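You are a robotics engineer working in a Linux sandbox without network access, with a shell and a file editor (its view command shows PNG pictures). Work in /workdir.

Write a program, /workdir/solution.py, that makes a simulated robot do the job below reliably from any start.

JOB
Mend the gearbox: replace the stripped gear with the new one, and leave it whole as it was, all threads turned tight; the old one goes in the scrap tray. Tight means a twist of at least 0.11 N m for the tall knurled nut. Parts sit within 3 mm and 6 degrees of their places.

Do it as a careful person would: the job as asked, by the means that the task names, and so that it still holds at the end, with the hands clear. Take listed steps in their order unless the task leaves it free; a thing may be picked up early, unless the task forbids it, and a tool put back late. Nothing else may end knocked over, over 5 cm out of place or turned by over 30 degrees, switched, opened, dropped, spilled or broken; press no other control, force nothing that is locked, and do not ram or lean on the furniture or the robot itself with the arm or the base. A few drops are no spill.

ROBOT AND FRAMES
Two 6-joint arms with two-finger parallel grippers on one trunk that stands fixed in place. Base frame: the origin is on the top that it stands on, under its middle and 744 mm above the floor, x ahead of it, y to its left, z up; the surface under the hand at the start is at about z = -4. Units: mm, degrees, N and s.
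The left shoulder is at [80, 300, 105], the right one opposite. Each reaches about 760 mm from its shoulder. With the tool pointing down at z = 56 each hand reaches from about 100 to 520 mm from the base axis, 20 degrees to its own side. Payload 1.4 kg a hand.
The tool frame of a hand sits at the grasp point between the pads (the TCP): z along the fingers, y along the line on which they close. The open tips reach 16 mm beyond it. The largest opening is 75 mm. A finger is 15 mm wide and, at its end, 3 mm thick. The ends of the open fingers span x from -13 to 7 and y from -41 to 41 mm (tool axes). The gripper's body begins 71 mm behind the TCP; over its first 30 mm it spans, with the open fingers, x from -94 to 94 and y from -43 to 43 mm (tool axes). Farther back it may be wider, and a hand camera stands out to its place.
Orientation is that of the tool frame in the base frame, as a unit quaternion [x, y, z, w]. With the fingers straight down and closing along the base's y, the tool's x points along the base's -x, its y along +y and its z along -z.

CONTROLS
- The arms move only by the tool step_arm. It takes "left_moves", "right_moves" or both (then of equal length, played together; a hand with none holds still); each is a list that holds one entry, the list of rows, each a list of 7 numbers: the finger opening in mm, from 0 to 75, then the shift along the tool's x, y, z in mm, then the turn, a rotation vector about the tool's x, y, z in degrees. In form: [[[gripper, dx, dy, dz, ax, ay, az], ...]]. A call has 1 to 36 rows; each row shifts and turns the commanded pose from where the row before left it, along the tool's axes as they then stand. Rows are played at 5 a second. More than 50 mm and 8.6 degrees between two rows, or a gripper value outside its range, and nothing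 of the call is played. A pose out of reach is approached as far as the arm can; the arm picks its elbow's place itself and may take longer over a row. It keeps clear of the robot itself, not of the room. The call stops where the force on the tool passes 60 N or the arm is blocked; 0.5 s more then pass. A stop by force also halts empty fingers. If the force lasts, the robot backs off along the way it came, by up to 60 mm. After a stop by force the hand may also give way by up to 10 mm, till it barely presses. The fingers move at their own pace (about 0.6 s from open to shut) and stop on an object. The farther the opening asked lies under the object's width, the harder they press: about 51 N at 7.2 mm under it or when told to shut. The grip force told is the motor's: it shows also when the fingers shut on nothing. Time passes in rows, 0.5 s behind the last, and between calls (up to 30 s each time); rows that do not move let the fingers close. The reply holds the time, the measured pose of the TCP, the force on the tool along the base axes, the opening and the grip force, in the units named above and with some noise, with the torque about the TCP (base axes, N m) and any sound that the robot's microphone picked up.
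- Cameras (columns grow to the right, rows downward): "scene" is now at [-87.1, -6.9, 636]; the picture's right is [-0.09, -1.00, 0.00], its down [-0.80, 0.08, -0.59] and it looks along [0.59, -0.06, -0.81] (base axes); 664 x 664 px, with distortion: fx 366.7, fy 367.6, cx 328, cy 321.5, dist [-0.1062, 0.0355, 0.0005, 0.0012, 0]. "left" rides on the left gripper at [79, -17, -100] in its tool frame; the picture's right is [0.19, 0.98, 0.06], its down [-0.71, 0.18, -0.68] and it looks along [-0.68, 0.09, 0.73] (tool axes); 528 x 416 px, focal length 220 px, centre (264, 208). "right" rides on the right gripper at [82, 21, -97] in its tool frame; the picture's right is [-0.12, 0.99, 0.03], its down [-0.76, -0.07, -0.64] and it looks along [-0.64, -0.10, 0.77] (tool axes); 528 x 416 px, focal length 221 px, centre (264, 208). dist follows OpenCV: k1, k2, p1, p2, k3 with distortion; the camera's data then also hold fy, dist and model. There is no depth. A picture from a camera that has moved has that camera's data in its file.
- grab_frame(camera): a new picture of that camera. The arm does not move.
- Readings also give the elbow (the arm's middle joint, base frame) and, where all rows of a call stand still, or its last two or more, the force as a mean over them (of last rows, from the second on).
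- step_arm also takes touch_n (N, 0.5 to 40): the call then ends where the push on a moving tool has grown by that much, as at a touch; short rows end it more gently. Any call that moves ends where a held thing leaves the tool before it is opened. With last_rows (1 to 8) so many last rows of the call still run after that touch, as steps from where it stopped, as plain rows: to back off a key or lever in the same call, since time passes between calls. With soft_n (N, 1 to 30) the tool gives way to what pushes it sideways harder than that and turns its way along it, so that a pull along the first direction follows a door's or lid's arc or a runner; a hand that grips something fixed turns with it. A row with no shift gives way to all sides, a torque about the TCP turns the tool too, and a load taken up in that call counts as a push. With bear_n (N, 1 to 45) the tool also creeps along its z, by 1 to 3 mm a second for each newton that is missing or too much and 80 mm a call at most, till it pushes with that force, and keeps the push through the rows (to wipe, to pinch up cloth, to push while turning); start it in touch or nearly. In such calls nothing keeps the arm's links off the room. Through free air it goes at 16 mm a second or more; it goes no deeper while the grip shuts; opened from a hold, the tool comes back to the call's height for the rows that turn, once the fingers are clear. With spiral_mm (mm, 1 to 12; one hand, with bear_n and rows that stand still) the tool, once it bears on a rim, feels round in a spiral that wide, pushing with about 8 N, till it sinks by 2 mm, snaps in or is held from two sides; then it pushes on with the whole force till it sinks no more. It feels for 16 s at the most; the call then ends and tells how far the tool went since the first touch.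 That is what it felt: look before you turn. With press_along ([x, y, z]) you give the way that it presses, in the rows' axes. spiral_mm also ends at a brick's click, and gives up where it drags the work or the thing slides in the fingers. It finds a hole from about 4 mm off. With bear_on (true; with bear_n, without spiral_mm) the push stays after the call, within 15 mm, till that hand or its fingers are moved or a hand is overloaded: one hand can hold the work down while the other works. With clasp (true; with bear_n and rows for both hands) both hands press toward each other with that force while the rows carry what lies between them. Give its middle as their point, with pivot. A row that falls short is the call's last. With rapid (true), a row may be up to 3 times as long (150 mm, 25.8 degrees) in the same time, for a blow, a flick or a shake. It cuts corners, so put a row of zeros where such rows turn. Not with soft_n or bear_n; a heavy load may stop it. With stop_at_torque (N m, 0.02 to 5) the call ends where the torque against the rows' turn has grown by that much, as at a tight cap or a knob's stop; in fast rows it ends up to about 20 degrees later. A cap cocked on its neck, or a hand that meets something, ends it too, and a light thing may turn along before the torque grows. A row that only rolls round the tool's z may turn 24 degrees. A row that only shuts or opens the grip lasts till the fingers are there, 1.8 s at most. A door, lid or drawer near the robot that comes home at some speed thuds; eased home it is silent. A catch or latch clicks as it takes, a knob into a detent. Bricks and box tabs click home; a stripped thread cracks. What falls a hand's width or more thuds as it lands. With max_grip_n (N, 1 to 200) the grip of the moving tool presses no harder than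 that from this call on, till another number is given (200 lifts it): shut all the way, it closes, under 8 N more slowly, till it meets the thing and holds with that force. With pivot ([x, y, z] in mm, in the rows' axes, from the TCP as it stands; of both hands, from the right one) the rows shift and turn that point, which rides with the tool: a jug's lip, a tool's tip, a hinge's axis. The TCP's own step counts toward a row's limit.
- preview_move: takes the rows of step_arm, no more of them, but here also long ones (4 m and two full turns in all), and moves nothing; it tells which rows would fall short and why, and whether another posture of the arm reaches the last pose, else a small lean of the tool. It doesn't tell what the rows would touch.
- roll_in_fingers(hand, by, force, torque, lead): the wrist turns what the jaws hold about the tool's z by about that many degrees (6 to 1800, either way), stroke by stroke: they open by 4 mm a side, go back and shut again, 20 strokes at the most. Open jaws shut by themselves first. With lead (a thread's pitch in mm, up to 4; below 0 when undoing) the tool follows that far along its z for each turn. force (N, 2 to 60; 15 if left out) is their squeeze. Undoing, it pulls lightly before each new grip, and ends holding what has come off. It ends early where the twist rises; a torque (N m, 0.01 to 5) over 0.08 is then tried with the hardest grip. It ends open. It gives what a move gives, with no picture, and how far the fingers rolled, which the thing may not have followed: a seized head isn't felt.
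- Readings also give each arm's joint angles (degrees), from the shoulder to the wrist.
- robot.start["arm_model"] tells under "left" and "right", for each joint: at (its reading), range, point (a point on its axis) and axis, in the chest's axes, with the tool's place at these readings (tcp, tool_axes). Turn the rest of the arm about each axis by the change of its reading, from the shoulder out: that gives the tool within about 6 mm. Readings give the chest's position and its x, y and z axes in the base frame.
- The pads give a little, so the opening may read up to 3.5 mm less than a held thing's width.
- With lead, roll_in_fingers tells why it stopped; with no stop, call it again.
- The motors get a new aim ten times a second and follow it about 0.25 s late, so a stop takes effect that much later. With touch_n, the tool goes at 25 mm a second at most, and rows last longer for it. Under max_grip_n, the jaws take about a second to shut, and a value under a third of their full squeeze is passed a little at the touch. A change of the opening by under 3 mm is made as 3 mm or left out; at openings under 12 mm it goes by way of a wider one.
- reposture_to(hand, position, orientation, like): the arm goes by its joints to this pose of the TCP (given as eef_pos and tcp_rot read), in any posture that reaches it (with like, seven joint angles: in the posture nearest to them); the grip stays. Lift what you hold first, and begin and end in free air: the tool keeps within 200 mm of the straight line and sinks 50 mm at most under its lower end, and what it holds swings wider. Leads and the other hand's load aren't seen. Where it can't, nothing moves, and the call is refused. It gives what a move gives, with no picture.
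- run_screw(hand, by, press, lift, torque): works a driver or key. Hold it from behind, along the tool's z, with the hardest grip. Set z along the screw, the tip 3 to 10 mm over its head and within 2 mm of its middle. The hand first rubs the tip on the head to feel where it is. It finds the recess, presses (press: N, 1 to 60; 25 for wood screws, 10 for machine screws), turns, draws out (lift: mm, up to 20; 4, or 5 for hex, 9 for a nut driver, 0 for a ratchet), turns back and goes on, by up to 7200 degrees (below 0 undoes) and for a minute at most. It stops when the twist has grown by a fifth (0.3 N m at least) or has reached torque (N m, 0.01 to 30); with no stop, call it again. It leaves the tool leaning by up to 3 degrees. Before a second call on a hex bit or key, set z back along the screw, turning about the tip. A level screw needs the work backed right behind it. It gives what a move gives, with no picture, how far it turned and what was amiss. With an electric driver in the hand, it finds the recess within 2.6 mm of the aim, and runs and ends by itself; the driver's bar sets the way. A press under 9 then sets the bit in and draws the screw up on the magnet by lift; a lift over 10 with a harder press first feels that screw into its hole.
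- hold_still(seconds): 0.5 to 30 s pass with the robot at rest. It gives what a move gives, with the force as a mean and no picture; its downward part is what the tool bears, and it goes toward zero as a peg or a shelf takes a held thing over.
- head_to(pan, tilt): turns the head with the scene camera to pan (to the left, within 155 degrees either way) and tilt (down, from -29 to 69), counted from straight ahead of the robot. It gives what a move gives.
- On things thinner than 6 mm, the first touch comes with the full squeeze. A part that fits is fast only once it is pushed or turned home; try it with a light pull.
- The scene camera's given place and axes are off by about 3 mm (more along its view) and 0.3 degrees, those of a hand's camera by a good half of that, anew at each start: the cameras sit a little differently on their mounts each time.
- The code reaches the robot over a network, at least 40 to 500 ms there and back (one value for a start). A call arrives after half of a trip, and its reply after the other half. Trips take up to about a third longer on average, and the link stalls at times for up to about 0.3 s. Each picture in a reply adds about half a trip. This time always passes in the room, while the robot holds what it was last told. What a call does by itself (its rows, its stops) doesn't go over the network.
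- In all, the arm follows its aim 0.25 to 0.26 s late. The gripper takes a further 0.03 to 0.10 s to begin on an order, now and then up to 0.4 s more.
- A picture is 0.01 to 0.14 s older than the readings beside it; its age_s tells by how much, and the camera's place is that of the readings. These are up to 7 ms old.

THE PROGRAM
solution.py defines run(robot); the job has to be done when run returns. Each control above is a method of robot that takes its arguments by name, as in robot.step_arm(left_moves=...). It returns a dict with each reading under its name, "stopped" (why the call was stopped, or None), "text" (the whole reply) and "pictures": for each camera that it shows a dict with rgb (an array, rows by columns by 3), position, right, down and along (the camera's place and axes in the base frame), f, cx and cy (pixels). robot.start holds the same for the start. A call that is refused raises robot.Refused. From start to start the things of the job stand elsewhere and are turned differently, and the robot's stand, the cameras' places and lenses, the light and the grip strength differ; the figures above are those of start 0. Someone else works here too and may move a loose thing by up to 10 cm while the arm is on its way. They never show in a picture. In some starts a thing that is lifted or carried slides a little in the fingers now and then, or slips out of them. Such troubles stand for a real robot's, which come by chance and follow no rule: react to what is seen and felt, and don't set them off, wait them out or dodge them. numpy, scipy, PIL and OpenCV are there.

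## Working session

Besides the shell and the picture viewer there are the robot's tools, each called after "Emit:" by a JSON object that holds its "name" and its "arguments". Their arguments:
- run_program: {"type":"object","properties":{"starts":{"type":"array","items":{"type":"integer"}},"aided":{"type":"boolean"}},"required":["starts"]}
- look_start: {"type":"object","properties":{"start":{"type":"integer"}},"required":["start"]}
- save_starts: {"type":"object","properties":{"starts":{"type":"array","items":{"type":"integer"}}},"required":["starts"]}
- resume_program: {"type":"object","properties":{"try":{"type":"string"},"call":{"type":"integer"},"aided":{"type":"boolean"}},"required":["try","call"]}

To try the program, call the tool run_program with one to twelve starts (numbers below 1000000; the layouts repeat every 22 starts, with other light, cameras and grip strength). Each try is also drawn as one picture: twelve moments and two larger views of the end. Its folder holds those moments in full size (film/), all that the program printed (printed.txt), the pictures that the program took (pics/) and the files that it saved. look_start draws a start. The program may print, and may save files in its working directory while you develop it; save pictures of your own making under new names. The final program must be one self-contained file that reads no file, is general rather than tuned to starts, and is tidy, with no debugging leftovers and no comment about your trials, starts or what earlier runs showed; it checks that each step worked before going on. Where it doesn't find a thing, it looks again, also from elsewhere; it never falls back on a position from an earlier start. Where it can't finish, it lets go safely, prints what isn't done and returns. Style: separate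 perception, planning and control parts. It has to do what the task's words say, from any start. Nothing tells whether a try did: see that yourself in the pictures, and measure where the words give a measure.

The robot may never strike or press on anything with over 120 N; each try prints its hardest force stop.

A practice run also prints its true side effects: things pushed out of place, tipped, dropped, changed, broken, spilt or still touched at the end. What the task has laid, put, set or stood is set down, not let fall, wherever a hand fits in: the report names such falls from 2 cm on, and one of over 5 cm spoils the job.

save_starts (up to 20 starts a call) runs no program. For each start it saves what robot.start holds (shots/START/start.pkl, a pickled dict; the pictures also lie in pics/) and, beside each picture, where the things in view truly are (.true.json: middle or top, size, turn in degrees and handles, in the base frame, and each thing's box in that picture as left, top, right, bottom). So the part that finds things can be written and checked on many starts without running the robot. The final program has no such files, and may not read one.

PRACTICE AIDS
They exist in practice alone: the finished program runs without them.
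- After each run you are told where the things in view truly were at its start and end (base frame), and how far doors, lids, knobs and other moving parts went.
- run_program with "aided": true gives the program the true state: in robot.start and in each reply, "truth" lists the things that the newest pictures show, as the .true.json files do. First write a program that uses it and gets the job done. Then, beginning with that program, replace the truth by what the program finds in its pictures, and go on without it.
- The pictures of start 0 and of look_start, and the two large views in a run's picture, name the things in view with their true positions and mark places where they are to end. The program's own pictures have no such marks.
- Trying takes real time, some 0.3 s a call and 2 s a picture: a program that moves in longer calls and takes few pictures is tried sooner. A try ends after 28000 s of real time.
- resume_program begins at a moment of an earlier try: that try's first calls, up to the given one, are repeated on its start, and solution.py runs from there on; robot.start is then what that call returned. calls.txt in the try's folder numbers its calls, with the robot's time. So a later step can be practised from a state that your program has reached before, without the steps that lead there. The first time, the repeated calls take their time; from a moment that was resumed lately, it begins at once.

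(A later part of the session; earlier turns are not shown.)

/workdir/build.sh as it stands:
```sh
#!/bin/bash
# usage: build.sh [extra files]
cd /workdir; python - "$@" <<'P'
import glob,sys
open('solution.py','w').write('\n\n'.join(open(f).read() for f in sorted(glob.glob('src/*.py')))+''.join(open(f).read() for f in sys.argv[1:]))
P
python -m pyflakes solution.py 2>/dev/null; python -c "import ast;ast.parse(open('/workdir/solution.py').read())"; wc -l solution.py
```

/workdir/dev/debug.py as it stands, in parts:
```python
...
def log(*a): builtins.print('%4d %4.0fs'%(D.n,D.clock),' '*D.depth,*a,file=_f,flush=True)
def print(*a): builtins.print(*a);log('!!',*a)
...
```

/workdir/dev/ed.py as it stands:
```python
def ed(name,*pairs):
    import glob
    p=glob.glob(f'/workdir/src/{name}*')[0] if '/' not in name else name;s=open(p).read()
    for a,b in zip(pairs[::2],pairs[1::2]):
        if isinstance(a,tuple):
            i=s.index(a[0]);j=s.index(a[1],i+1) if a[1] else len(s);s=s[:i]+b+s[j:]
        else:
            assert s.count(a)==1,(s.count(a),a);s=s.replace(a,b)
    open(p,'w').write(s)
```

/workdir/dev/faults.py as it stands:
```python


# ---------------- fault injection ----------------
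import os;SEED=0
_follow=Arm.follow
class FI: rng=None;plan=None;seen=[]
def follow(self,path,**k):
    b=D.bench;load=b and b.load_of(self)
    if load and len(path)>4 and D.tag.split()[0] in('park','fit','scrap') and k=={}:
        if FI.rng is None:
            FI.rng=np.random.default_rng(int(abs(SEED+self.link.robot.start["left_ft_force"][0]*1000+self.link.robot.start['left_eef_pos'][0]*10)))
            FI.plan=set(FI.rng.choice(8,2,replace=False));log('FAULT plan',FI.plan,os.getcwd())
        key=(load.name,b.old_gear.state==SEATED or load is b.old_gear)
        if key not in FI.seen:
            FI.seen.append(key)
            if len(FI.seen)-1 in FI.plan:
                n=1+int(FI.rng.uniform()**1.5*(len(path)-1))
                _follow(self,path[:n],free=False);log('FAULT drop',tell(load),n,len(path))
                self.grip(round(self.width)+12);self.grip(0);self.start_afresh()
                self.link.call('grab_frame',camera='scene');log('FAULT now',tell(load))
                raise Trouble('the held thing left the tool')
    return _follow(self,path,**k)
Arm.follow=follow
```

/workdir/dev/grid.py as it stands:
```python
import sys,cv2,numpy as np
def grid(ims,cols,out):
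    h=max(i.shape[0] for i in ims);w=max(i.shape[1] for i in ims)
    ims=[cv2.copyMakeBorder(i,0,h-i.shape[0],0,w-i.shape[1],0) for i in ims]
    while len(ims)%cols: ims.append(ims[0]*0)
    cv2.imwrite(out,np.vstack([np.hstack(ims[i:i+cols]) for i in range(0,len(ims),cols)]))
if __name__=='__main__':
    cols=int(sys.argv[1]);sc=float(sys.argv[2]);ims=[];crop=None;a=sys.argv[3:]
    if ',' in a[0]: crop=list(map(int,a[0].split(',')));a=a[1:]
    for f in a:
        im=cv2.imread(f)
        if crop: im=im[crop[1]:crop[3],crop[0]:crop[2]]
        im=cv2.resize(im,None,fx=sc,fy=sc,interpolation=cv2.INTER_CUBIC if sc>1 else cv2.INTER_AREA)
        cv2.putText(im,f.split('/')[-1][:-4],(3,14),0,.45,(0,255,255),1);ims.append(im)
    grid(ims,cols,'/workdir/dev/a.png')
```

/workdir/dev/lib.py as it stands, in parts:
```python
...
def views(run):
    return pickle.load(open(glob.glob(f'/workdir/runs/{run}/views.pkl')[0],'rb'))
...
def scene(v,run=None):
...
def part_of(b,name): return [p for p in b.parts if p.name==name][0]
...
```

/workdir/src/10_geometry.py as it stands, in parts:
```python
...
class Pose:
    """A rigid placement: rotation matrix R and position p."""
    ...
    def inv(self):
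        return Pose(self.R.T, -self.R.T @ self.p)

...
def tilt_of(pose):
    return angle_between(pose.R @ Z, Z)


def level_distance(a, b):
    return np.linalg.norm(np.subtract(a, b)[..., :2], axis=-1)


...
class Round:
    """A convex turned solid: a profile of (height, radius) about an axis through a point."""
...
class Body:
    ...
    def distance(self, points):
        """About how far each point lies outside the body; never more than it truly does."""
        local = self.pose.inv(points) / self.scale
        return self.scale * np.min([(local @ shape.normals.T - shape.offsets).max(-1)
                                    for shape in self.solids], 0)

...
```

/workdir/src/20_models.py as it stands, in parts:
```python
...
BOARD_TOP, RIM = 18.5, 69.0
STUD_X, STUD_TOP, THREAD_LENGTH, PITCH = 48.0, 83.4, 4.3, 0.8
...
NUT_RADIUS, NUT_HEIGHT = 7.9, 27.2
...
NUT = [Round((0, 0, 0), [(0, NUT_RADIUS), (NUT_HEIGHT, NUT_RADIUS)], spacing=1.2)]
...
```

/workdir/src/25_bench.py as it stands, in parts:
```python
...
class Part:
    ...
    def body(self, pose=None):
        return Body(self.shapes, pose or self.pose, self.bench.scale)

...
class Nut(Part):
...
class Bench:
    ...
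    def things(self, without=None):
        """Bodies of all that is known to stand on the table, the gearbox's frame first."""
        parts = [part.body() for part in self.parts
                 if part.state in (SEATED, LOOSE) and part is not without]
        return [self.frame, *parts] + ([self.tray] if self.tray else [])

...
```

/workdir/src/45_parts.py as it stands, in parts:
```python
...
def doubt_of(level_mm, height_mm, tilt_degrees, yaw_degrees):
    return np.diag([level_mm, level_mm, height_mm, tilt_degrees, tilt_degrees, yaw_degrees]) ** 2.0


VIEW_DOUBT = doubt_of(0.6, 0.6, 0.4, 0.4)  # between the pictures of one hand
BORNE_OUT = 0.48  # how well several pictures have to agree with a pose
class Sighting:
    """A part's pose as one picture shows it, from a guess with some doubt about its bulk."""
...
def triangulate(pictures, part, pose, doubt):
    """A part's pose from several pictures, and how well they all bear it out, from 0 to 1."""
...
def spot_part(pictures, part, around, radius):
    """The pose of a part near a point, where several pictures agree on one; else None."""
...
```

View /workdir/dev/a.png

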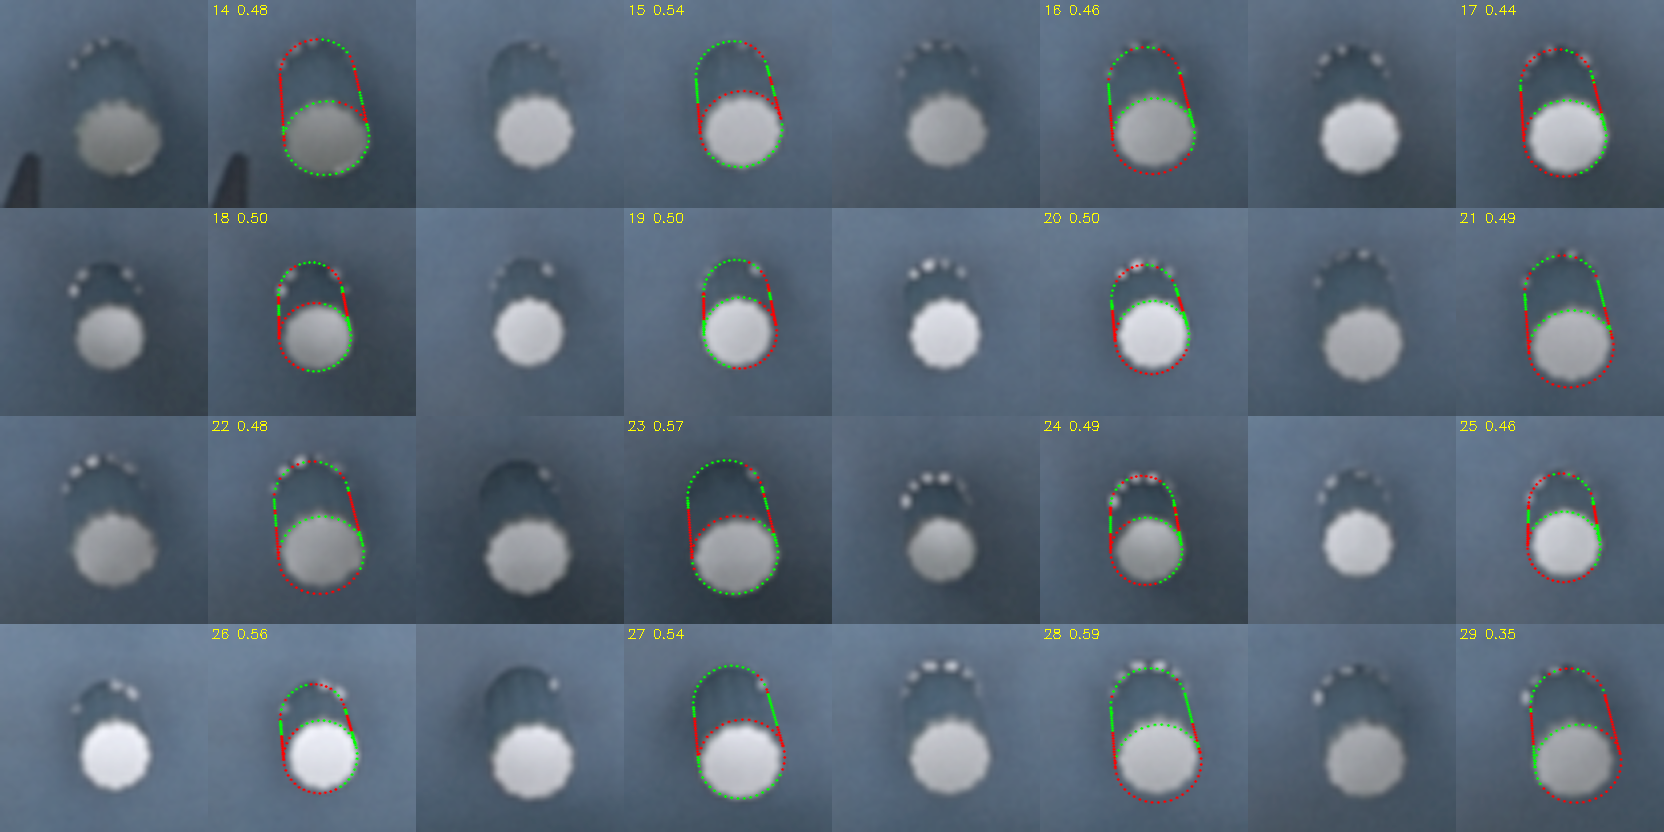

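```bash
cd /workdir/dev && cat > t17.py <<'E'
from lib import *
import re,time
data=[]
for d in sorted(glob.glob('/workdir/runs/02[02]_*')+glob.glob('/workdir/runs/01[789]_*')):
    run=d.split('/')[-1];V=views(run);k=0
    for i,v in enumerate(V):
        if v['tag'].startswith('confirm') and v['sight'] and 'nut' in v['sight'][0][0] and i+1<len(V) and not V[i+1]['tag'].startswith('look_round') or (run=='022_start66' and v['sight'] and 'nut' in v['sight'][0][0]):
            name,g,doubt,p=v['sight'][0];pose=Pose(*p)
            kind='lying' if 60<tilt_of(pose)<120 else 'upside' if tilt_of(pose)>120 else 'table' if pose.p[2]<30 else 'stud'
            if kind=='stud' and i%3: continue
            pic,B=scene(v);data.append((kind,pic,part_of(B,name),pose,run,i))
from collections import Counter;print(Counter(d[0] for d in data))
def score(R,rt,rb,H,hb=0):
    Nut.shapes=[Round((0,0,0),[(0,R),(H,R)],rings=[(hb,rb),(H,rt)],spacing=1.2)]
    out={}
    for kind,pic,P,pose,run,i in data:
        out.setdefault(kind,[]).append(Sighting(pic,P,pose,doubt_of(1,.6,.3,.3),tries=0).agreement)
    print(R,rt,rb,H,hb,{k:'%.2f/%.2f'%(np.mean(v),np.percentile(v,5)) for k,v in out.items()},flush=True)
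if __name__=='__main__':
  for a in [(7.9,7.9,7.9,27.2),(7.9,7.6,7.9,27.2),(7.9,7.4,7.9,27.2),(7.9,7.2,7.9,27.2),(7.7,7.5,7.7,27.2),(8.1,7.5,8.1,27.2),(7.9,7.5,7.9,27.8),(7.9,7.5,7.9,26.6),(7.6,7.6,7.6,27.6)]: score(*a)
E
time python t17.py
```

```text
Counter({'table': 168, 'lying': 32, 'stud': 20, 'upside': 15})
7.9 7.9 7.9 27.2 0 {'table': '0.79/0.65', 'stud': '0.82/0.65', 'lying': '0.77/0.55', 'upside': '0.86/0.70'}
7.9 7.6 7.9 27.2 0 {'table': '0.79/0.65', 'stud': '0.82/0.68', 'lying': '0.77/0.59', 'upside': '0.86/0.71'}
7.9 7.4 7.9 27.2 0 {'table': '0.77/0.59', 'stud': '0.78/0.54', 'lying': '0.75/0.58', 'upside': '0.86/0.71'}
7.9 7.2 7.9 27.2 0 {'table': '0.72/0.54', 'stud': '0.72/0.54', 'lying': '0.73/0.58', 'upside': '0.86/0.71'}
7.7 7.5 7.7 27.2 0 {'table': '0.78/0.63', 'stud': '0.77/0.62', 'lying': '0.75/0.57', 'upside': '0.81/0.59'}
8.1 7.5 8.1 27.2 0 {'table': '0.77/0.59', 'stud': '0.78/0.62', 'lying': '0.76/0.53', 'upside': '0.86/0.72'}
7.9 7.5 7.9 27.8 0 {'table': '0.78/0.60', 'stud': '0.79/0.63', 'lying': '0.77/0.59', 'upside': '0.86/0.71'}
7.9 7.5 7.9 26.6 0 {'table': '0.78/0.62', 'stud': '0.79/0.59', 'lying': '0.73/0.52', 'upside': '0.86/0.71'}
7.6 7.6 7.6 27.6 0 {'table': '0.79/0.65', 'stud': '0.77/0.65', 'lying': '0.75/0.57', 'upside': '0.81/0.63'}
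real	0m31.227s
user	0m28.700s
sys	0m1.132s
```

```bash
cd /workdir/dev && cat > t18.py <<'E'
from t17 import *
for run in sorted({d[4] for d in data if d[4][:3] in('020','022')}):
    V=views(run);T=V[0]['truth'];D=[d for d in data if d[4]==run and d[0]=='table'];r=[]
    for rt in(7.1,7.3,7.5,7.7,7.9,8.1):
        Nut.shapes=[Round((0,0,0),[(0,7.9),(27.2,7.9)],rings=[(0,7.9),(27.2,rt)],spacing=1.2)]
        r.append(np.mean([Sighting(pic,P,pose,doubt_of(1,.6,.3,.3),tries=0).agreement for _,pic,P,pose,_,_ in D]))
    print(run,[t['size'] for t in T if 'lid' in t['name']][0],[t['size'] for t in T if 'nut' in t['name']][0],'%.1f'%(V[20]['s']*118),V[0]['f'],np.array(r))
E
python t18.py
```

```text
Counter({'table': 168, 'lying': 32, 'stud': 20, 'upside': 15})
020_start46 [114.0, 58.0, 29.0] [15.0, 15.0, 27.0] 113.7 188.3 [0.74 0.74 0.77 0.77 0.76 0.77]
020_start47 [114.0, 58.0, 29.0] [15.0, 15.0, 27.0] 113.7 181.7 [0.72 0.72 0.74 0.73 0.73 0.71]
020_start50 [113.0, 57.0, 29.0] [15.0, 15.0, 27.0] 112.3 223.6 [0.69 0.77 0.82 0.85 0.85 0.83]
020_start51 [117.0, 60.0, 30.0] [16.0, 16.0, 28.0] 117.0 195.9 [0.71 0.76 0.79 0.78 0.77 0.76]
020_start52 [115.0, 58.0, 29.0] [16.0, 16.0, 27.0] 114.3 225.4 [0.69 0.71 0.79 0.81 0.78 0.76]
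020_start54 [109.0, 56.0, 28.0] [15.0, 15.0, 26.0] 108.9 220.2 [0.66 0.8  0.88 0.88 0.86 0.86]
020_start55 [115.0, 58.0, 29.0] [16.0, 16.0, 27.0] 114.3 211.8 [0.78 0.8  0.84 0.85 0.85 0.84]
020_start56 [112.0, 57.0, 28.0] [15.0, 15.0, 27.0] 112.1 205.0 [0.64 0.75 0.79 0.79 0.78 0.78]
020_start58 [114.0, 58.0, 29.0] [15.0, 15.0, 27.0] 113.4 185.1 [0.53 0.62 0.69 0.72 0.73 0.74]
020_start63 [113.0, 57.0, 29.0] [15.0, 15.0, 27.0] 112.3 213.2 [0.67 0.72 0.74 0.76 0.75 0.73]
020_start64 [116.0, 59.0, 29.0] [16.0, 16.0, 28.0] 115.3 201.1 [0.74 0.78 0.84 0.84 0.82 0.79]
020_start65 [110.0, 56.0, 28.0] [15.0, 15.0, 26.0] 109.5 227.0 [0.79 0.84 0.85 0.84 0.82 0.78]
022_start66 [112.0, 57.0, 28.0] [15.0, 15.0, 26.0] 111.2 209.2 [0.57 0.62 0.66 0.65 0.59 0.56]
022_start78 [112.0, 57.0, 28.0] [15.0, 15.0, 27.0] 112.0 196.3 [0.69 0.74 0.74 0.74 0.73 0.72]
022_start79 [118.0, 60.0, 30.0] [16.0, 16.0, 28.0] 117.0 205.6 [0.73 0.75 0.74 0.79 0.8  0.8 ]
022_start80 [114.0, 58.0, 29.0] [15.0, 15.0, 27.0] 113.1 216.3 [0.63 0.7  0.77 0.77 0.77 0.76]
022_start81 [117.0, 59.0, 30.0] [16.0, 16.0, 28.0] 116.5 202.2 [0.67 0.69 0.76 0.78 0.78 0.78]
022_start82 [118.0, 60.0, 30.0] [16.0, 16.0, 28.0] 117.0 204.9 [0.78 0.8  0.84 0.85 0.86 0.86]
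022_start83 [114.0, 58.0, 29.0] [15.0, 15.0, 27.0] 114.0 194.8 [0.61 0.67 0.71 0.71 0.71 0.69]
022_start84 [110.0, 56.0, 28.0] [15.0, 15.0, 26.0] 110.0 181.2 [0.7  0.72 0.73 0.71 0.69 0.64]
022_start85 [113.0, 57.0, 29.0] [15.0, 15.0, 27.0] 111.9 210.0 [0.52 0.55 0.58 0.68 0.69 0.7 ]
022_start86 [116.0, 59.0, 29.0] [16.0, 16.0, 28.0] 115.4 225.6 [0.78 0.81 0.82 0.87 0.87 0.83]
022_start87 [110.0, 56.0, 28.0] [15.0, 15.0, 26.0] 109.5 192.8 [0.7  0.72 0.81 0.79 0.81 0.78]
022_start88 [112.0, 57.0, 28.0] [15.0, 15.0, 26.0] 111.4 192.7 [0.82 0.87 0.88 0.87 0.89 0.86]
```

```bash
cd /workdir/dev && cat > e.py <<'E'
from ed import ed
ed('25','''    def load_of(''','''    def has_room_for(self, part, pose):
        """Whether a part can lie so: not inside anything, and high up only on the box itself."""
        centre = part.centre(pose)
        x, y, z = self.gearbox.inv(centre) / self.scale
        return ((z < BOARD_TOP + 25 or (abs(x) < STUD_X + 8 and abs(y) < 35))
                and min(body.distance(centre) for body in self.things(part) + [self.stand]) > -3)

    def load_of(''')
ed('45',('''                if min(body.distance(part.centre(pose))''','''                    found.append((merit - 0.08'''),'''                if bench.has_room_for(part, pose):
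''')
ed('75','''        if merit < BORNE_OUT:
            return False''','''        if merit < BORNE_OUT or not self.bench.has_room_for(part, pose):
            return False''')
E
python e.py; cat > t19.py <<'E'
from lib import *
import re
from multiprocessing import Pool
ev=[]
for d in sorted(glob.glob('/workdir/runs/02[02]_*')+glob.glob('/workdir/runs/01[89]_*')):
    run=d.split('/')[-1];L=[l for l in open(d+'/log.txt') if ' look ' not in l and 'sight' not in l]
    for a,b,c in zip(L,L[1:],L[2:]):
        m=re.search(r'_measure (\w+ nut)',c)
        if m and 'look_round' in a:
            k=int(b.split(']')[1].split()[0]);k0=int(a.split(']')[1].split()[0])
            if k: ev.append((run,m[1],int(a.split()[0]),k0,int(b.split()[0]),k,np.array(b.split('[')[1].split(']')[0].split(),float),np.array(a.split('[')[1].split(']')[0].split(),float)))
def setv(rt,tol):
    Nut.shapes=[Round((0,0,0),[(0,7.9),(27.2,7.9)],rings=[(0,7.9),(27.2,rt)],spacing=1.2)];Nut.tolerance=tol
def one(e):
    run,name,n0,k0,n1,k,top,pt=e;V=views(run)
    I0=[i for i,v in enumerate(V) if v['n']<=n0][-k0:];I=[i for i,v in enumerate(V) if v['n']<=n1][-k:]
    _,B=scene(V[I[-1]],run);P=part_of(B,name);p0=[scene(V[i])[0] for i in I0];p1=[scene(V[i])[0] for i in I]
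    T=min([level_distance(t['centre'],top) for i in I for t in V[i]['truth'] if 'nut' in t['name']]+[999]);s=''
    for v in((7.9,.9),(7.65,.9),(7.65,1.15),(7.65,1.4)):
        setv(*v);pose=spot_part(p0,P,top,25)
        if pose is None: s+='|     --     ';continue
        m0=triangulate(p0,P,pose,VIEW_DOUBT)[1];q,m=triangulate(p1,P,pose,doubt_of(2,2,4,4));s+='|%.2f %.2f %3.0f'%(m0,m,tilt_of(q))
    return T<14,f'{run} {n1} z{top[2]:.0f} {s}'
if __name__=='__main__':
  print(len(ev))
  for r in sorted(Pool(2).map(one,ev)): print(*r)
E
time timeout 575 python t19.py
```

```text
127
real	9m35.007s
user	0m0.494s
sys	0m0.054s
```

```bash
cd /workdir/dev && pkill -f t19.py; python - <<'E'
s=open('t19.py').read()
s=s.replace("  for r in sorted(Pool(2).map(one,ev)): print(*r)","  for e in ev[int(sys.argv[1])::2]: print(*one(e),flush=True)").replace("from multiprocessing import Pool","views=lru_cache(1)(views)")
open('t19.py','w').write(s)
E
export OMP_NUM_THREADS=1 OPENBLAS_NUM_THREADS=1; (timeout 560 python t19.py 0 > o0.txt 2>&1 & timeout 560 python t19.py 1 > o1.txt 2>&1; wait); cat o0.txt o1.txt | sort | grep -v -e '--     |     --     |     --     |     --' | cut -c1-100; cat o0.txt o1.txt | grep -e '--     |     --     |     --     |     --' | cut -c1-30 | sort | tr '\n' ';'
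```

```text
127
127
False 018_start11 302 z18 |0.70 0.55   8|0.83 0.77 179|0.85 0.80 179|0.86 0.83 179
False 018_start11 359 z18 |0.73 0.00   8|0.83 0.80 180|0.87 0.86 180|0.88 0.89 180
False 018_start11 375 z22 |0.73 0.60 172|0.80 0.81 179|0.88 0.87 179|0.91 0.89 179
False 018_start34 187 z20 |0.71 0.61   9|0.80 0.78 178|0.88 0.82 178|0.91 0.84 178
False 018_start8 113 z18 |0.73 0.00   9|0.81 0.80 179|0.82 0.86 179|0.88 0.88 179
False 018_start8 155 z17 |0.82 0.56   9|0.88 0.79 180|0.90 0.83 180|0.91 0.86 180
False 018_start8 171 z95 |0.75 0.00  92|0.72 0.00  92|0.74 0.00  92|0.74 0.00  92
False 018_start8 211 z18 |0.71 0.63   9|0.78 0.77 179|0.84 0.85 179|0.86 0.87 179
False 018_start8 258 z18 |0.78 0.73   1|0.89 0.85 179|0.91 0.86 179|0.95 0.88 179
False 018_start8 99 z18 |0.81 0.00  10|0.93 0.83 179|0.97 0.89 179|0.99 0.91 179
False 019_start16 230 z22 |0.59 0.00  91|0.64 0.28  89|0.65 0.28  89|0.65 0.29  89
False 019_start16 410 z22 |0.72 0.35  95|0.60 0.00  90|0.61 0.50  94|0.62 0.51  94
False 019_start40 1008 z26 |0.65 0.00  96|0.77 0.00  86|0.77 0.00  86|0.77 0.00  86
False 019_start40 596 z25 |0.71 0.00  86|0.82 0.00  86|0.84 0.00  86|0.84 0.00  86
False 019_start40 802 z26 |0.65 0.00  98|0.55 0.00  88|0.72 0.00  88|0.75 0.00  88
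False 020_start52 401 z63 |     --     |     --     |0.63 0.42  86|0.64 0.46  86
False 020_start52 449 z19 |0.62 0.28  98|0.00 0.00  96|0.68 0.32  81|0.68 0.32  81
False 020_start52 473 z12 |     --     |     --     |     --     |0.58 0.00  90
False 022_start66 328 z74 |0.71 0.00  87|0.74 0.00  87|0.69 0.00  86|0.75 0.27  87
True 018_start11 141 z8 |0.68 0.70  89|0.66 0.70  89|0.69 0.72  90|0.71 0.74  90
True 018_start11 178 z22 |0.90 0.82 179|0.87 0.83 179|0.89 0.87   1|0.89 0.88   1
True 018_start11 221 z9 |0.77 0.75  91|0.79 0.72  91|0.80 0.75  91|0.85 0.79  91
True 018_start11 264 z22 |0.85 0.88 179|0.87 0.87 180|0.90 0.86   1|0.91 0.88   1
True 018_start11 319 z10 |0.68 0.66  89|0.70 0.65  88|0.77 0.68  88|0.82 0.71  88
True 018_start11 98 z10 |0.68 0.76  90|0.68 0.77  90|0.72 0.81  90|0.77 0.83  90
True 018_start16 197 z9 |0.59 0.70  92|0.62 0.70  92|0.66 0.73  92|0.70 0.75  91
True 018_start16 217 z10 |0.00 0.67  93|0.59 0.65  92|0.66 0.70  92|0.75 0.73  92
True 018_start16 237 z8 |0.58 0.70  93|0.58 0.68  92|0.67 0.72  93|0.70 0.74  92
True 018_start16 257 z9 |0.59 0.62  95|0.64 0.70  93|0.67 0.75  93|0.75 0.75  93
True 018_start16 277 z10 |0.61 0.64  93|0.61 0.65  92|0.69 0.69  92|0.75 0.71  92
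True 018_start17 102 z11 |0.59 0.64  90|0.60 0.64  90|0.68 0.66  90|0.70 0.71  90
True 018_start18 652 z10 |0.70 0.53  85|0.69 0.54  86|0.73 0.58  85|0.76 0.61  85
True 018_start18 702 z10 |0.81 0.66  86|0.82 0.75  87|0.88 0.80  87|0.90 0.82  87
True 018_start18 722 z8 |0.70 0.72  86|0.76 0.71  85|0.82 0.75  85|0.84 0.75  85
True 018_start18 799 z12 |0.71 0.46  85|0.74 0.48  86|0.76 0.56  91|0.80 0.56  92
True 018_start18 843 z9 |0.73 0.73  90|0.82 0.61  90|0.89 0.67  90|0.89 0.78  90
True 018_start18 863 z12 |0.70 0.71  90|0.71 0.70  91|0.79 0.80  91|0.78 0.80  91
True 018_start18 883 z12 |0.76 0.70  91|0.73 0.72  91|0.81 0.77  91|0.83 0.80  91
True 018_start29 1022 z10 |0.63 0.62  91|0.62 0.63  91|0.69 0.71  91|0.72 0.79  91
True 018_start29 1062 z25 |0.92 0.93 180|0.91 0.93 180|0.97 0.94 180|0.97 0.95 180
True 018_start29 1104 z11 |0.68 0.76  89|0.71 0.77  89|0.72 0.82  89|0.76 0.85  89
True 018_start29 1139 z24 |0.93 0.92 180|0.92 0.90 180|0.94 0.94   1|0.94 0.95   1
True 018_start29 1183 z11 |0.77 0.74  89|0.77 0.77  89|0.82 0.86  89|0.82 0.87  89
True 018_start29 1222 z24 |0.94 0.91 180|0.92 0.89 180|0.95 0.95   1|0.95 0.95   1
True 018_start29 1261 z12 |0.63 0.68  93|0.71 0.69  92|0.77 0.75  92|0.82 0.79  92
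True 018_start29 1304 z25 |0.92 0.94 180|0.89 0.93 180|0.93 0.94   0|0.93 0.96   0
True 018_start29 1342 z11 |0.75 0.72  91|0.77 0.68  91|0.84 0.73  91|0.87 0.77  91
True 018_start29 1379 z25 |0.94 0.95   1|0.93 0.93 179|0.95 0.96   1|0.96 0.97   1
True 018_start29 207 z11 |0.76 0.75  91|0.78 0.78  89|0.83 0.83  89|0.85 0.90  89
True 018_start29 241 z23 |0.83 0.75   1|0.70 0.75   1|0.86 0.82 178|0.88 0.85 178
True 018_start29 560 z10 |0.76 0.71  90|0.77 0.64  94|0.83 0.74  94|0.83 0.76  94
True 018_start29 580 z10 |0.77 0.71  91|0.76 0.67  91|0.78 0.74  91|0.79 0.82  91
True 018_start29 618 z10 |0.66 0.83  90|0.64 0.84  90|0.73 0.88  90|0.79 0.90  90
True 018_start29 658 z24 |0.94 0.93 180|0.93 0.90 180|0.95 0.91 180|0.97 0.95   1
True 018_start29 697 z9 |0.77 0.68  93|0.80 0.73  91|0.84 0.79  91|0.85 0.83  91
True 018_start29 739 z24 |0.93 0.89 179|0.93 0.88 180|0.93 0.92   0|0.94 0.96   0
True 018_start29 776 z10 |0.65 0.64  92|0.61 0.70  92|0.66 0.81  92|0.70 0.82  91
True 018_start29 815 z24 |0.91 0.92 180|0.88 0.90 179|0.93 0.92   0|0.96 0.93   0
True 018_start29 857 z8 |0.80 0.77  89|0.81 0.79  88|0.84 0.85  88|0.85 0.87  88
True 018_start29 899 z25 |0.93 0.93 180|0.91 0.91 179|0.92 0.93   0|0.96 0.94   0
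True 018_start29 943 z11 |0.84 0.74  93|0.87 0.77  89|0.93 0.81  89|0.95 0.86  91
True 018_start29 982 z24 |0.93 0.90 179|0.91 0.88 180|0.94 0.87   0|0.94 0.93   0
True 018_start34 203 z19 |0.70 0.68   1|0.83 0.71   1|0.90 0.77   1|0.95 0.78 179
True 018_start34 532 z9 |0.58 0.62  89|0.63 0.60  86|0.65 0.71  87|0.73 0.71  88
True 018_start34 583 z20 |0.67 0.67 179|0.78 0.71   1|0.82 0.76   1|0.85 0.80   1
True 019_start11 224 z21 |0.71 0.77   0|0.73 0.79 179|0.81 0.85   1|0.84 0.85   1
True 019_start16 272 z10 |0.69 0.00 102|0.66 0.58  91|0.69 0.62  91|0.73 0.66  91
True 019_start16 327 z10 |0.75 0.62  86|0.72 0.67  86|0.77 0.73  86|0.81 0.77  86
True 019_start16 382 z11 |0.71 0.66  85|0.70 0.67  86|0.74 0.75  86|0.79 0.79  86
True 019_start16 452 z11 |0.67 0.65  92|0.63 0.64  92|0.69 0.69  92|0.71 0.73  92
True 019_start16 507 z11 |0.70 0.61  85|0.69 0.66  86|0.73 0.69  86|0.77 0.72  86
True 019_start17 135 z11 |0.60 0.60  90|0.58 0.64  90|0.60 0.69  91|0.60 0.74  91
True 019_start17 189 z9 |0.67 0.68  90|0.69 0.69  89|0.70 0.72  89|0.72 0.75  89
True 019_start17 252 z19 |0.59 0.74   0|0.65 0.75   0|0.73 0.80   0|0.78 0.84   0
True 019_start18 584 z8 |0.63 0.53  89|0.65 0.57  89|0.69 0.62  89|0.71 0.67  89
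True 019_start18 608 z9 |0.64 0.68  90|0.65 0.68  89|0.69 0.73  89|0.72 0.75  89
True 019_start18 679 z7 |0.68 0.67  90|0.70 0.66  90|0.76 0.76  90|0.78 0.80  90
True 019_start18 733 z18 |0.67 0.69 178|0.74 0.69   2|0.82 0.77   2|0.87 0.82   2
True 019_start29 259 z11 |0.72 0.73  91|0.74 0.65  92|0.79 0.76  90|0.83 0.78  90
True 019_start29 309 z22 |0.67 0.75 180|0.70 0.78   0|0.76 0.84   0|0.82 0.88   0
True 019_start29 732 z11 |0.69 0.78  91|0.71 0.77  90|0.77 0.82  90|0.78 0.87  89
True 019_start29 793 z21 |0.70 0.74   1|0.75 0.77   1|0.82 0.84   1|0.88 0.90   1
True 019_start36 128 z10 |0.69 0.72  91|0.69 0.75  91|0.75 0.76  91|0.75 0.74  97
True 019_start36 196 z10 |0.66 0.68  91|0.71 0.68  91|0.76 0.74  91|0.78 0.77  91
True 019_start36 252 z20 |0.61 0.66   0|0.61 0.65 179|0.78 0.73   0|0.82 0.79   0
True 019_start36 484 z10 |0.79 0.75  89|0.76 0.67  94|0.78 0.75  93|0.79 0.78  93
True 019_start36 522 z10 |0.82 0.64  91|0.82 0.72  90|0.82 0.75  90|0.76 0.84  91
True 019_start36 584 z12 |0.74 0.76  90|0.67 0.76  90|0.73 0.84  90|0.75 0.88  90
True 019_start36 639 z21 |0.76 0.79   1|0.79 0.73 176|0.81 0.85   1|0.87 0.88   1
True 019_start37 379 z21 |0.61 0.71 179|0.69 0.71   0|0.80 0.76   0|0.85 0.80   0
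True 019_start37 659 z10 |0.60 0.56  94|0.60 0.61  93|0.63 0.68  92|0.73 0.75  92
True 019_start37 737 z10 |0.64 0.53  94|0.61 0.57  93|0.69 0.66  93|0.74 0.72  92
True 019_start37 880 z11 |0.62 0.64  93|0.60 0.67  92|0.71 0.71  92|0.75 0.75  92
True 019_start40 1075 z11 |0.59 0.49  91|0.62 0.53  90|0.73 0.64  90|0.77 0.67  90
True 019_start40 1168 z10 |0.77 0.60  85|0.79 0.53  83|0.88 0.64  88|0.90 0.68  88
True 019_start40 1235 z22 |0.82 0.80 179|0.79 0.78 178|0.85 0.85 178|0.85 0.88 178
True 019_start40 1297 z10 |0.64 0.56  87|0.62 0.60  87|0.67 0.64  87|0.68 0.69  90
True 019_start40 1344 z22 |0.88 0.84   1|0.84 0.84 179|0.89 0.89 179|0.89 0.89 179
True 019_start40 1396 z11 |0.67 0.67  89|0.64 0.65  90|0.68 0.72  90|0.74 0.74  90
True 019_start40 1457 z10 |0.64 0.56  91|0.70 0.59  91|0.76 0.62  90|0.79 0.68  90
True 019_start40 204 z10 |0.70 0.68  90|0.70 0.66  89|0.74 0.77  89|0.77 0.84  89
True 019_start40 257 z10 |0.62 0.00  91|0.59 0.56  91|0.66 0.60  91|0.74 0.66  90
True 019_start40 335 z10 |0.67 0.53  90|0.69 0.57  90|0.82 0.61  90|0.87 0.65  90
True 019_start40 457 z12 |0.62 0.56  92|0.65 0.55  90|0.73 0.60  90|0.78 0.66  90
True 019_start40 535 z11 |0.68 0.52  90|0.66 0.54  90|0.83 0.58  91|0.89 0.65  90
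True 019_start40 663 z11 |0.69 0.59  91|0.71 0.53  91|0.79 0.64  91|0.82 0.72  91
True 019_start40 741 z11 |0.79 0.45  85|0.80 0.53  87|0.84 0.67  88|0.89 0.71  88
True 019_start40 869 z11 |0.63 0.56  90|0.65 0.59  90|0.71 0.62  90|0.79 0.64  90
True 019_start40 947 z11 |0.67 0.60  91|0.65 0.56  90|0.75 0.57  90|0.84 0.64  90
True 019_start41 111 z10 |0.82 0.68  90|0.76 0.70  90|0.85 0.74  90|0.86 0.77  90
True 019_start41 139 z10 |0.81 0.63  90|0.81 0.65  90|0.85 0.70  90|0.86 0.72  90
True 019_start41 167 z10 |0.80 0.74  90|0.79 0.74  90|0.87 0.77  90|0.90 0.78  90
True 019_start41 195 z9 |0.84 0.72  90|0.84 0.74  90|0.87 0.73  90|0.92 0.75  90
True 019_start41 223 z9 |0.82 0.74  90|0.80 0.79  90|0.88 0.79  90|0.91 0.85  90
True 019_start9 695 z8 |0.77 0.74  90|0.79 0.75  89|0.81 0.82  89|0.84 0.85  89
True 019_start9 752 z20 |0.72 0.81 179|0.80 0.85   1|0.89 0.92   1|0.95 0.96   1
True 020_start50 372 z22 |0.71 0.72   1|0.76 0.75   0|0.80 0.80 178|0.81 0.88   0
True 020_start52 497 z11 |0.71 0.65  89|0.86 0.69  91|0.89 0.72  91|0.96 0.74  91
True 020_start52 546 z20 |0.75 0.78   0|0.77 0.81   1|0.82 0.85   1|0.86 0.86   1
True 022_start66 227 z21 |     --     |0.65 0.53   1|0.72 0.64   0|0.73 0.70   1
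True 022_start66 253 z19 |0.56 0.46   2|0.63 0.54   2|0.68 0.60   2|0.74 0.67   2
True 022_start66 392 z20 |0.72 0.00 179|0.75 0.00   1|0.77 0.65   1|0.80 0.70   1
True 022_start66 434 z22 |0.69 0.54 177|0.72 0.59   2|0.79 0.68   4|0.80 0.64 176
False 018_start8 135 z68 |    ;False 019_start40 1126 z16 |  ;False 020_start52 425 z69 |   ;False 022_start66 295 z62 |   ;
```

```bash
cd /workdir/dev && cat > e.py <<'E'
from ed import ed
ed('25',('''        x, y, z = self.gearbox.inv''','''                and min(body.distance'''),'''        lid = self.lid.body(self.lid.seat)
        on_the_box = lid.distance(np.r_[centre[:2], lid.pose.p[2]]) < 2
        return ((on_the_box or centre[2] < self.table + BOARD_TOP + 25)
''','shapes, rests, topples = NUT, (0, 90, 180), 20','shapes, rests, topples, tolerance = NUT, (0, 90, 180), 20, 1.25')
ed('20','''NUT = [Round((0, 0, 0), [(0, NUT_RADIUS), (NUT_HEIGHT, NUT_RADIUS)], spacing=1.2)]''','''NUT = [Round((0, 0, 0), [(0, NUT_RADIUS), (NUT_HEIGHT, NUT_RADIUS)],
             rings=[(0, NUT_RADIUS), (NUT_HEIGHT, 7.65)], spacing=1.2)]''')
ed('45','BORNE_OUT = 0.48','BORNE_OUT = 0.5')
E
python e.py; cd ..; ./build.sh dev/debug.py dev/faults.py
```

```text
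2313 solution.py
```

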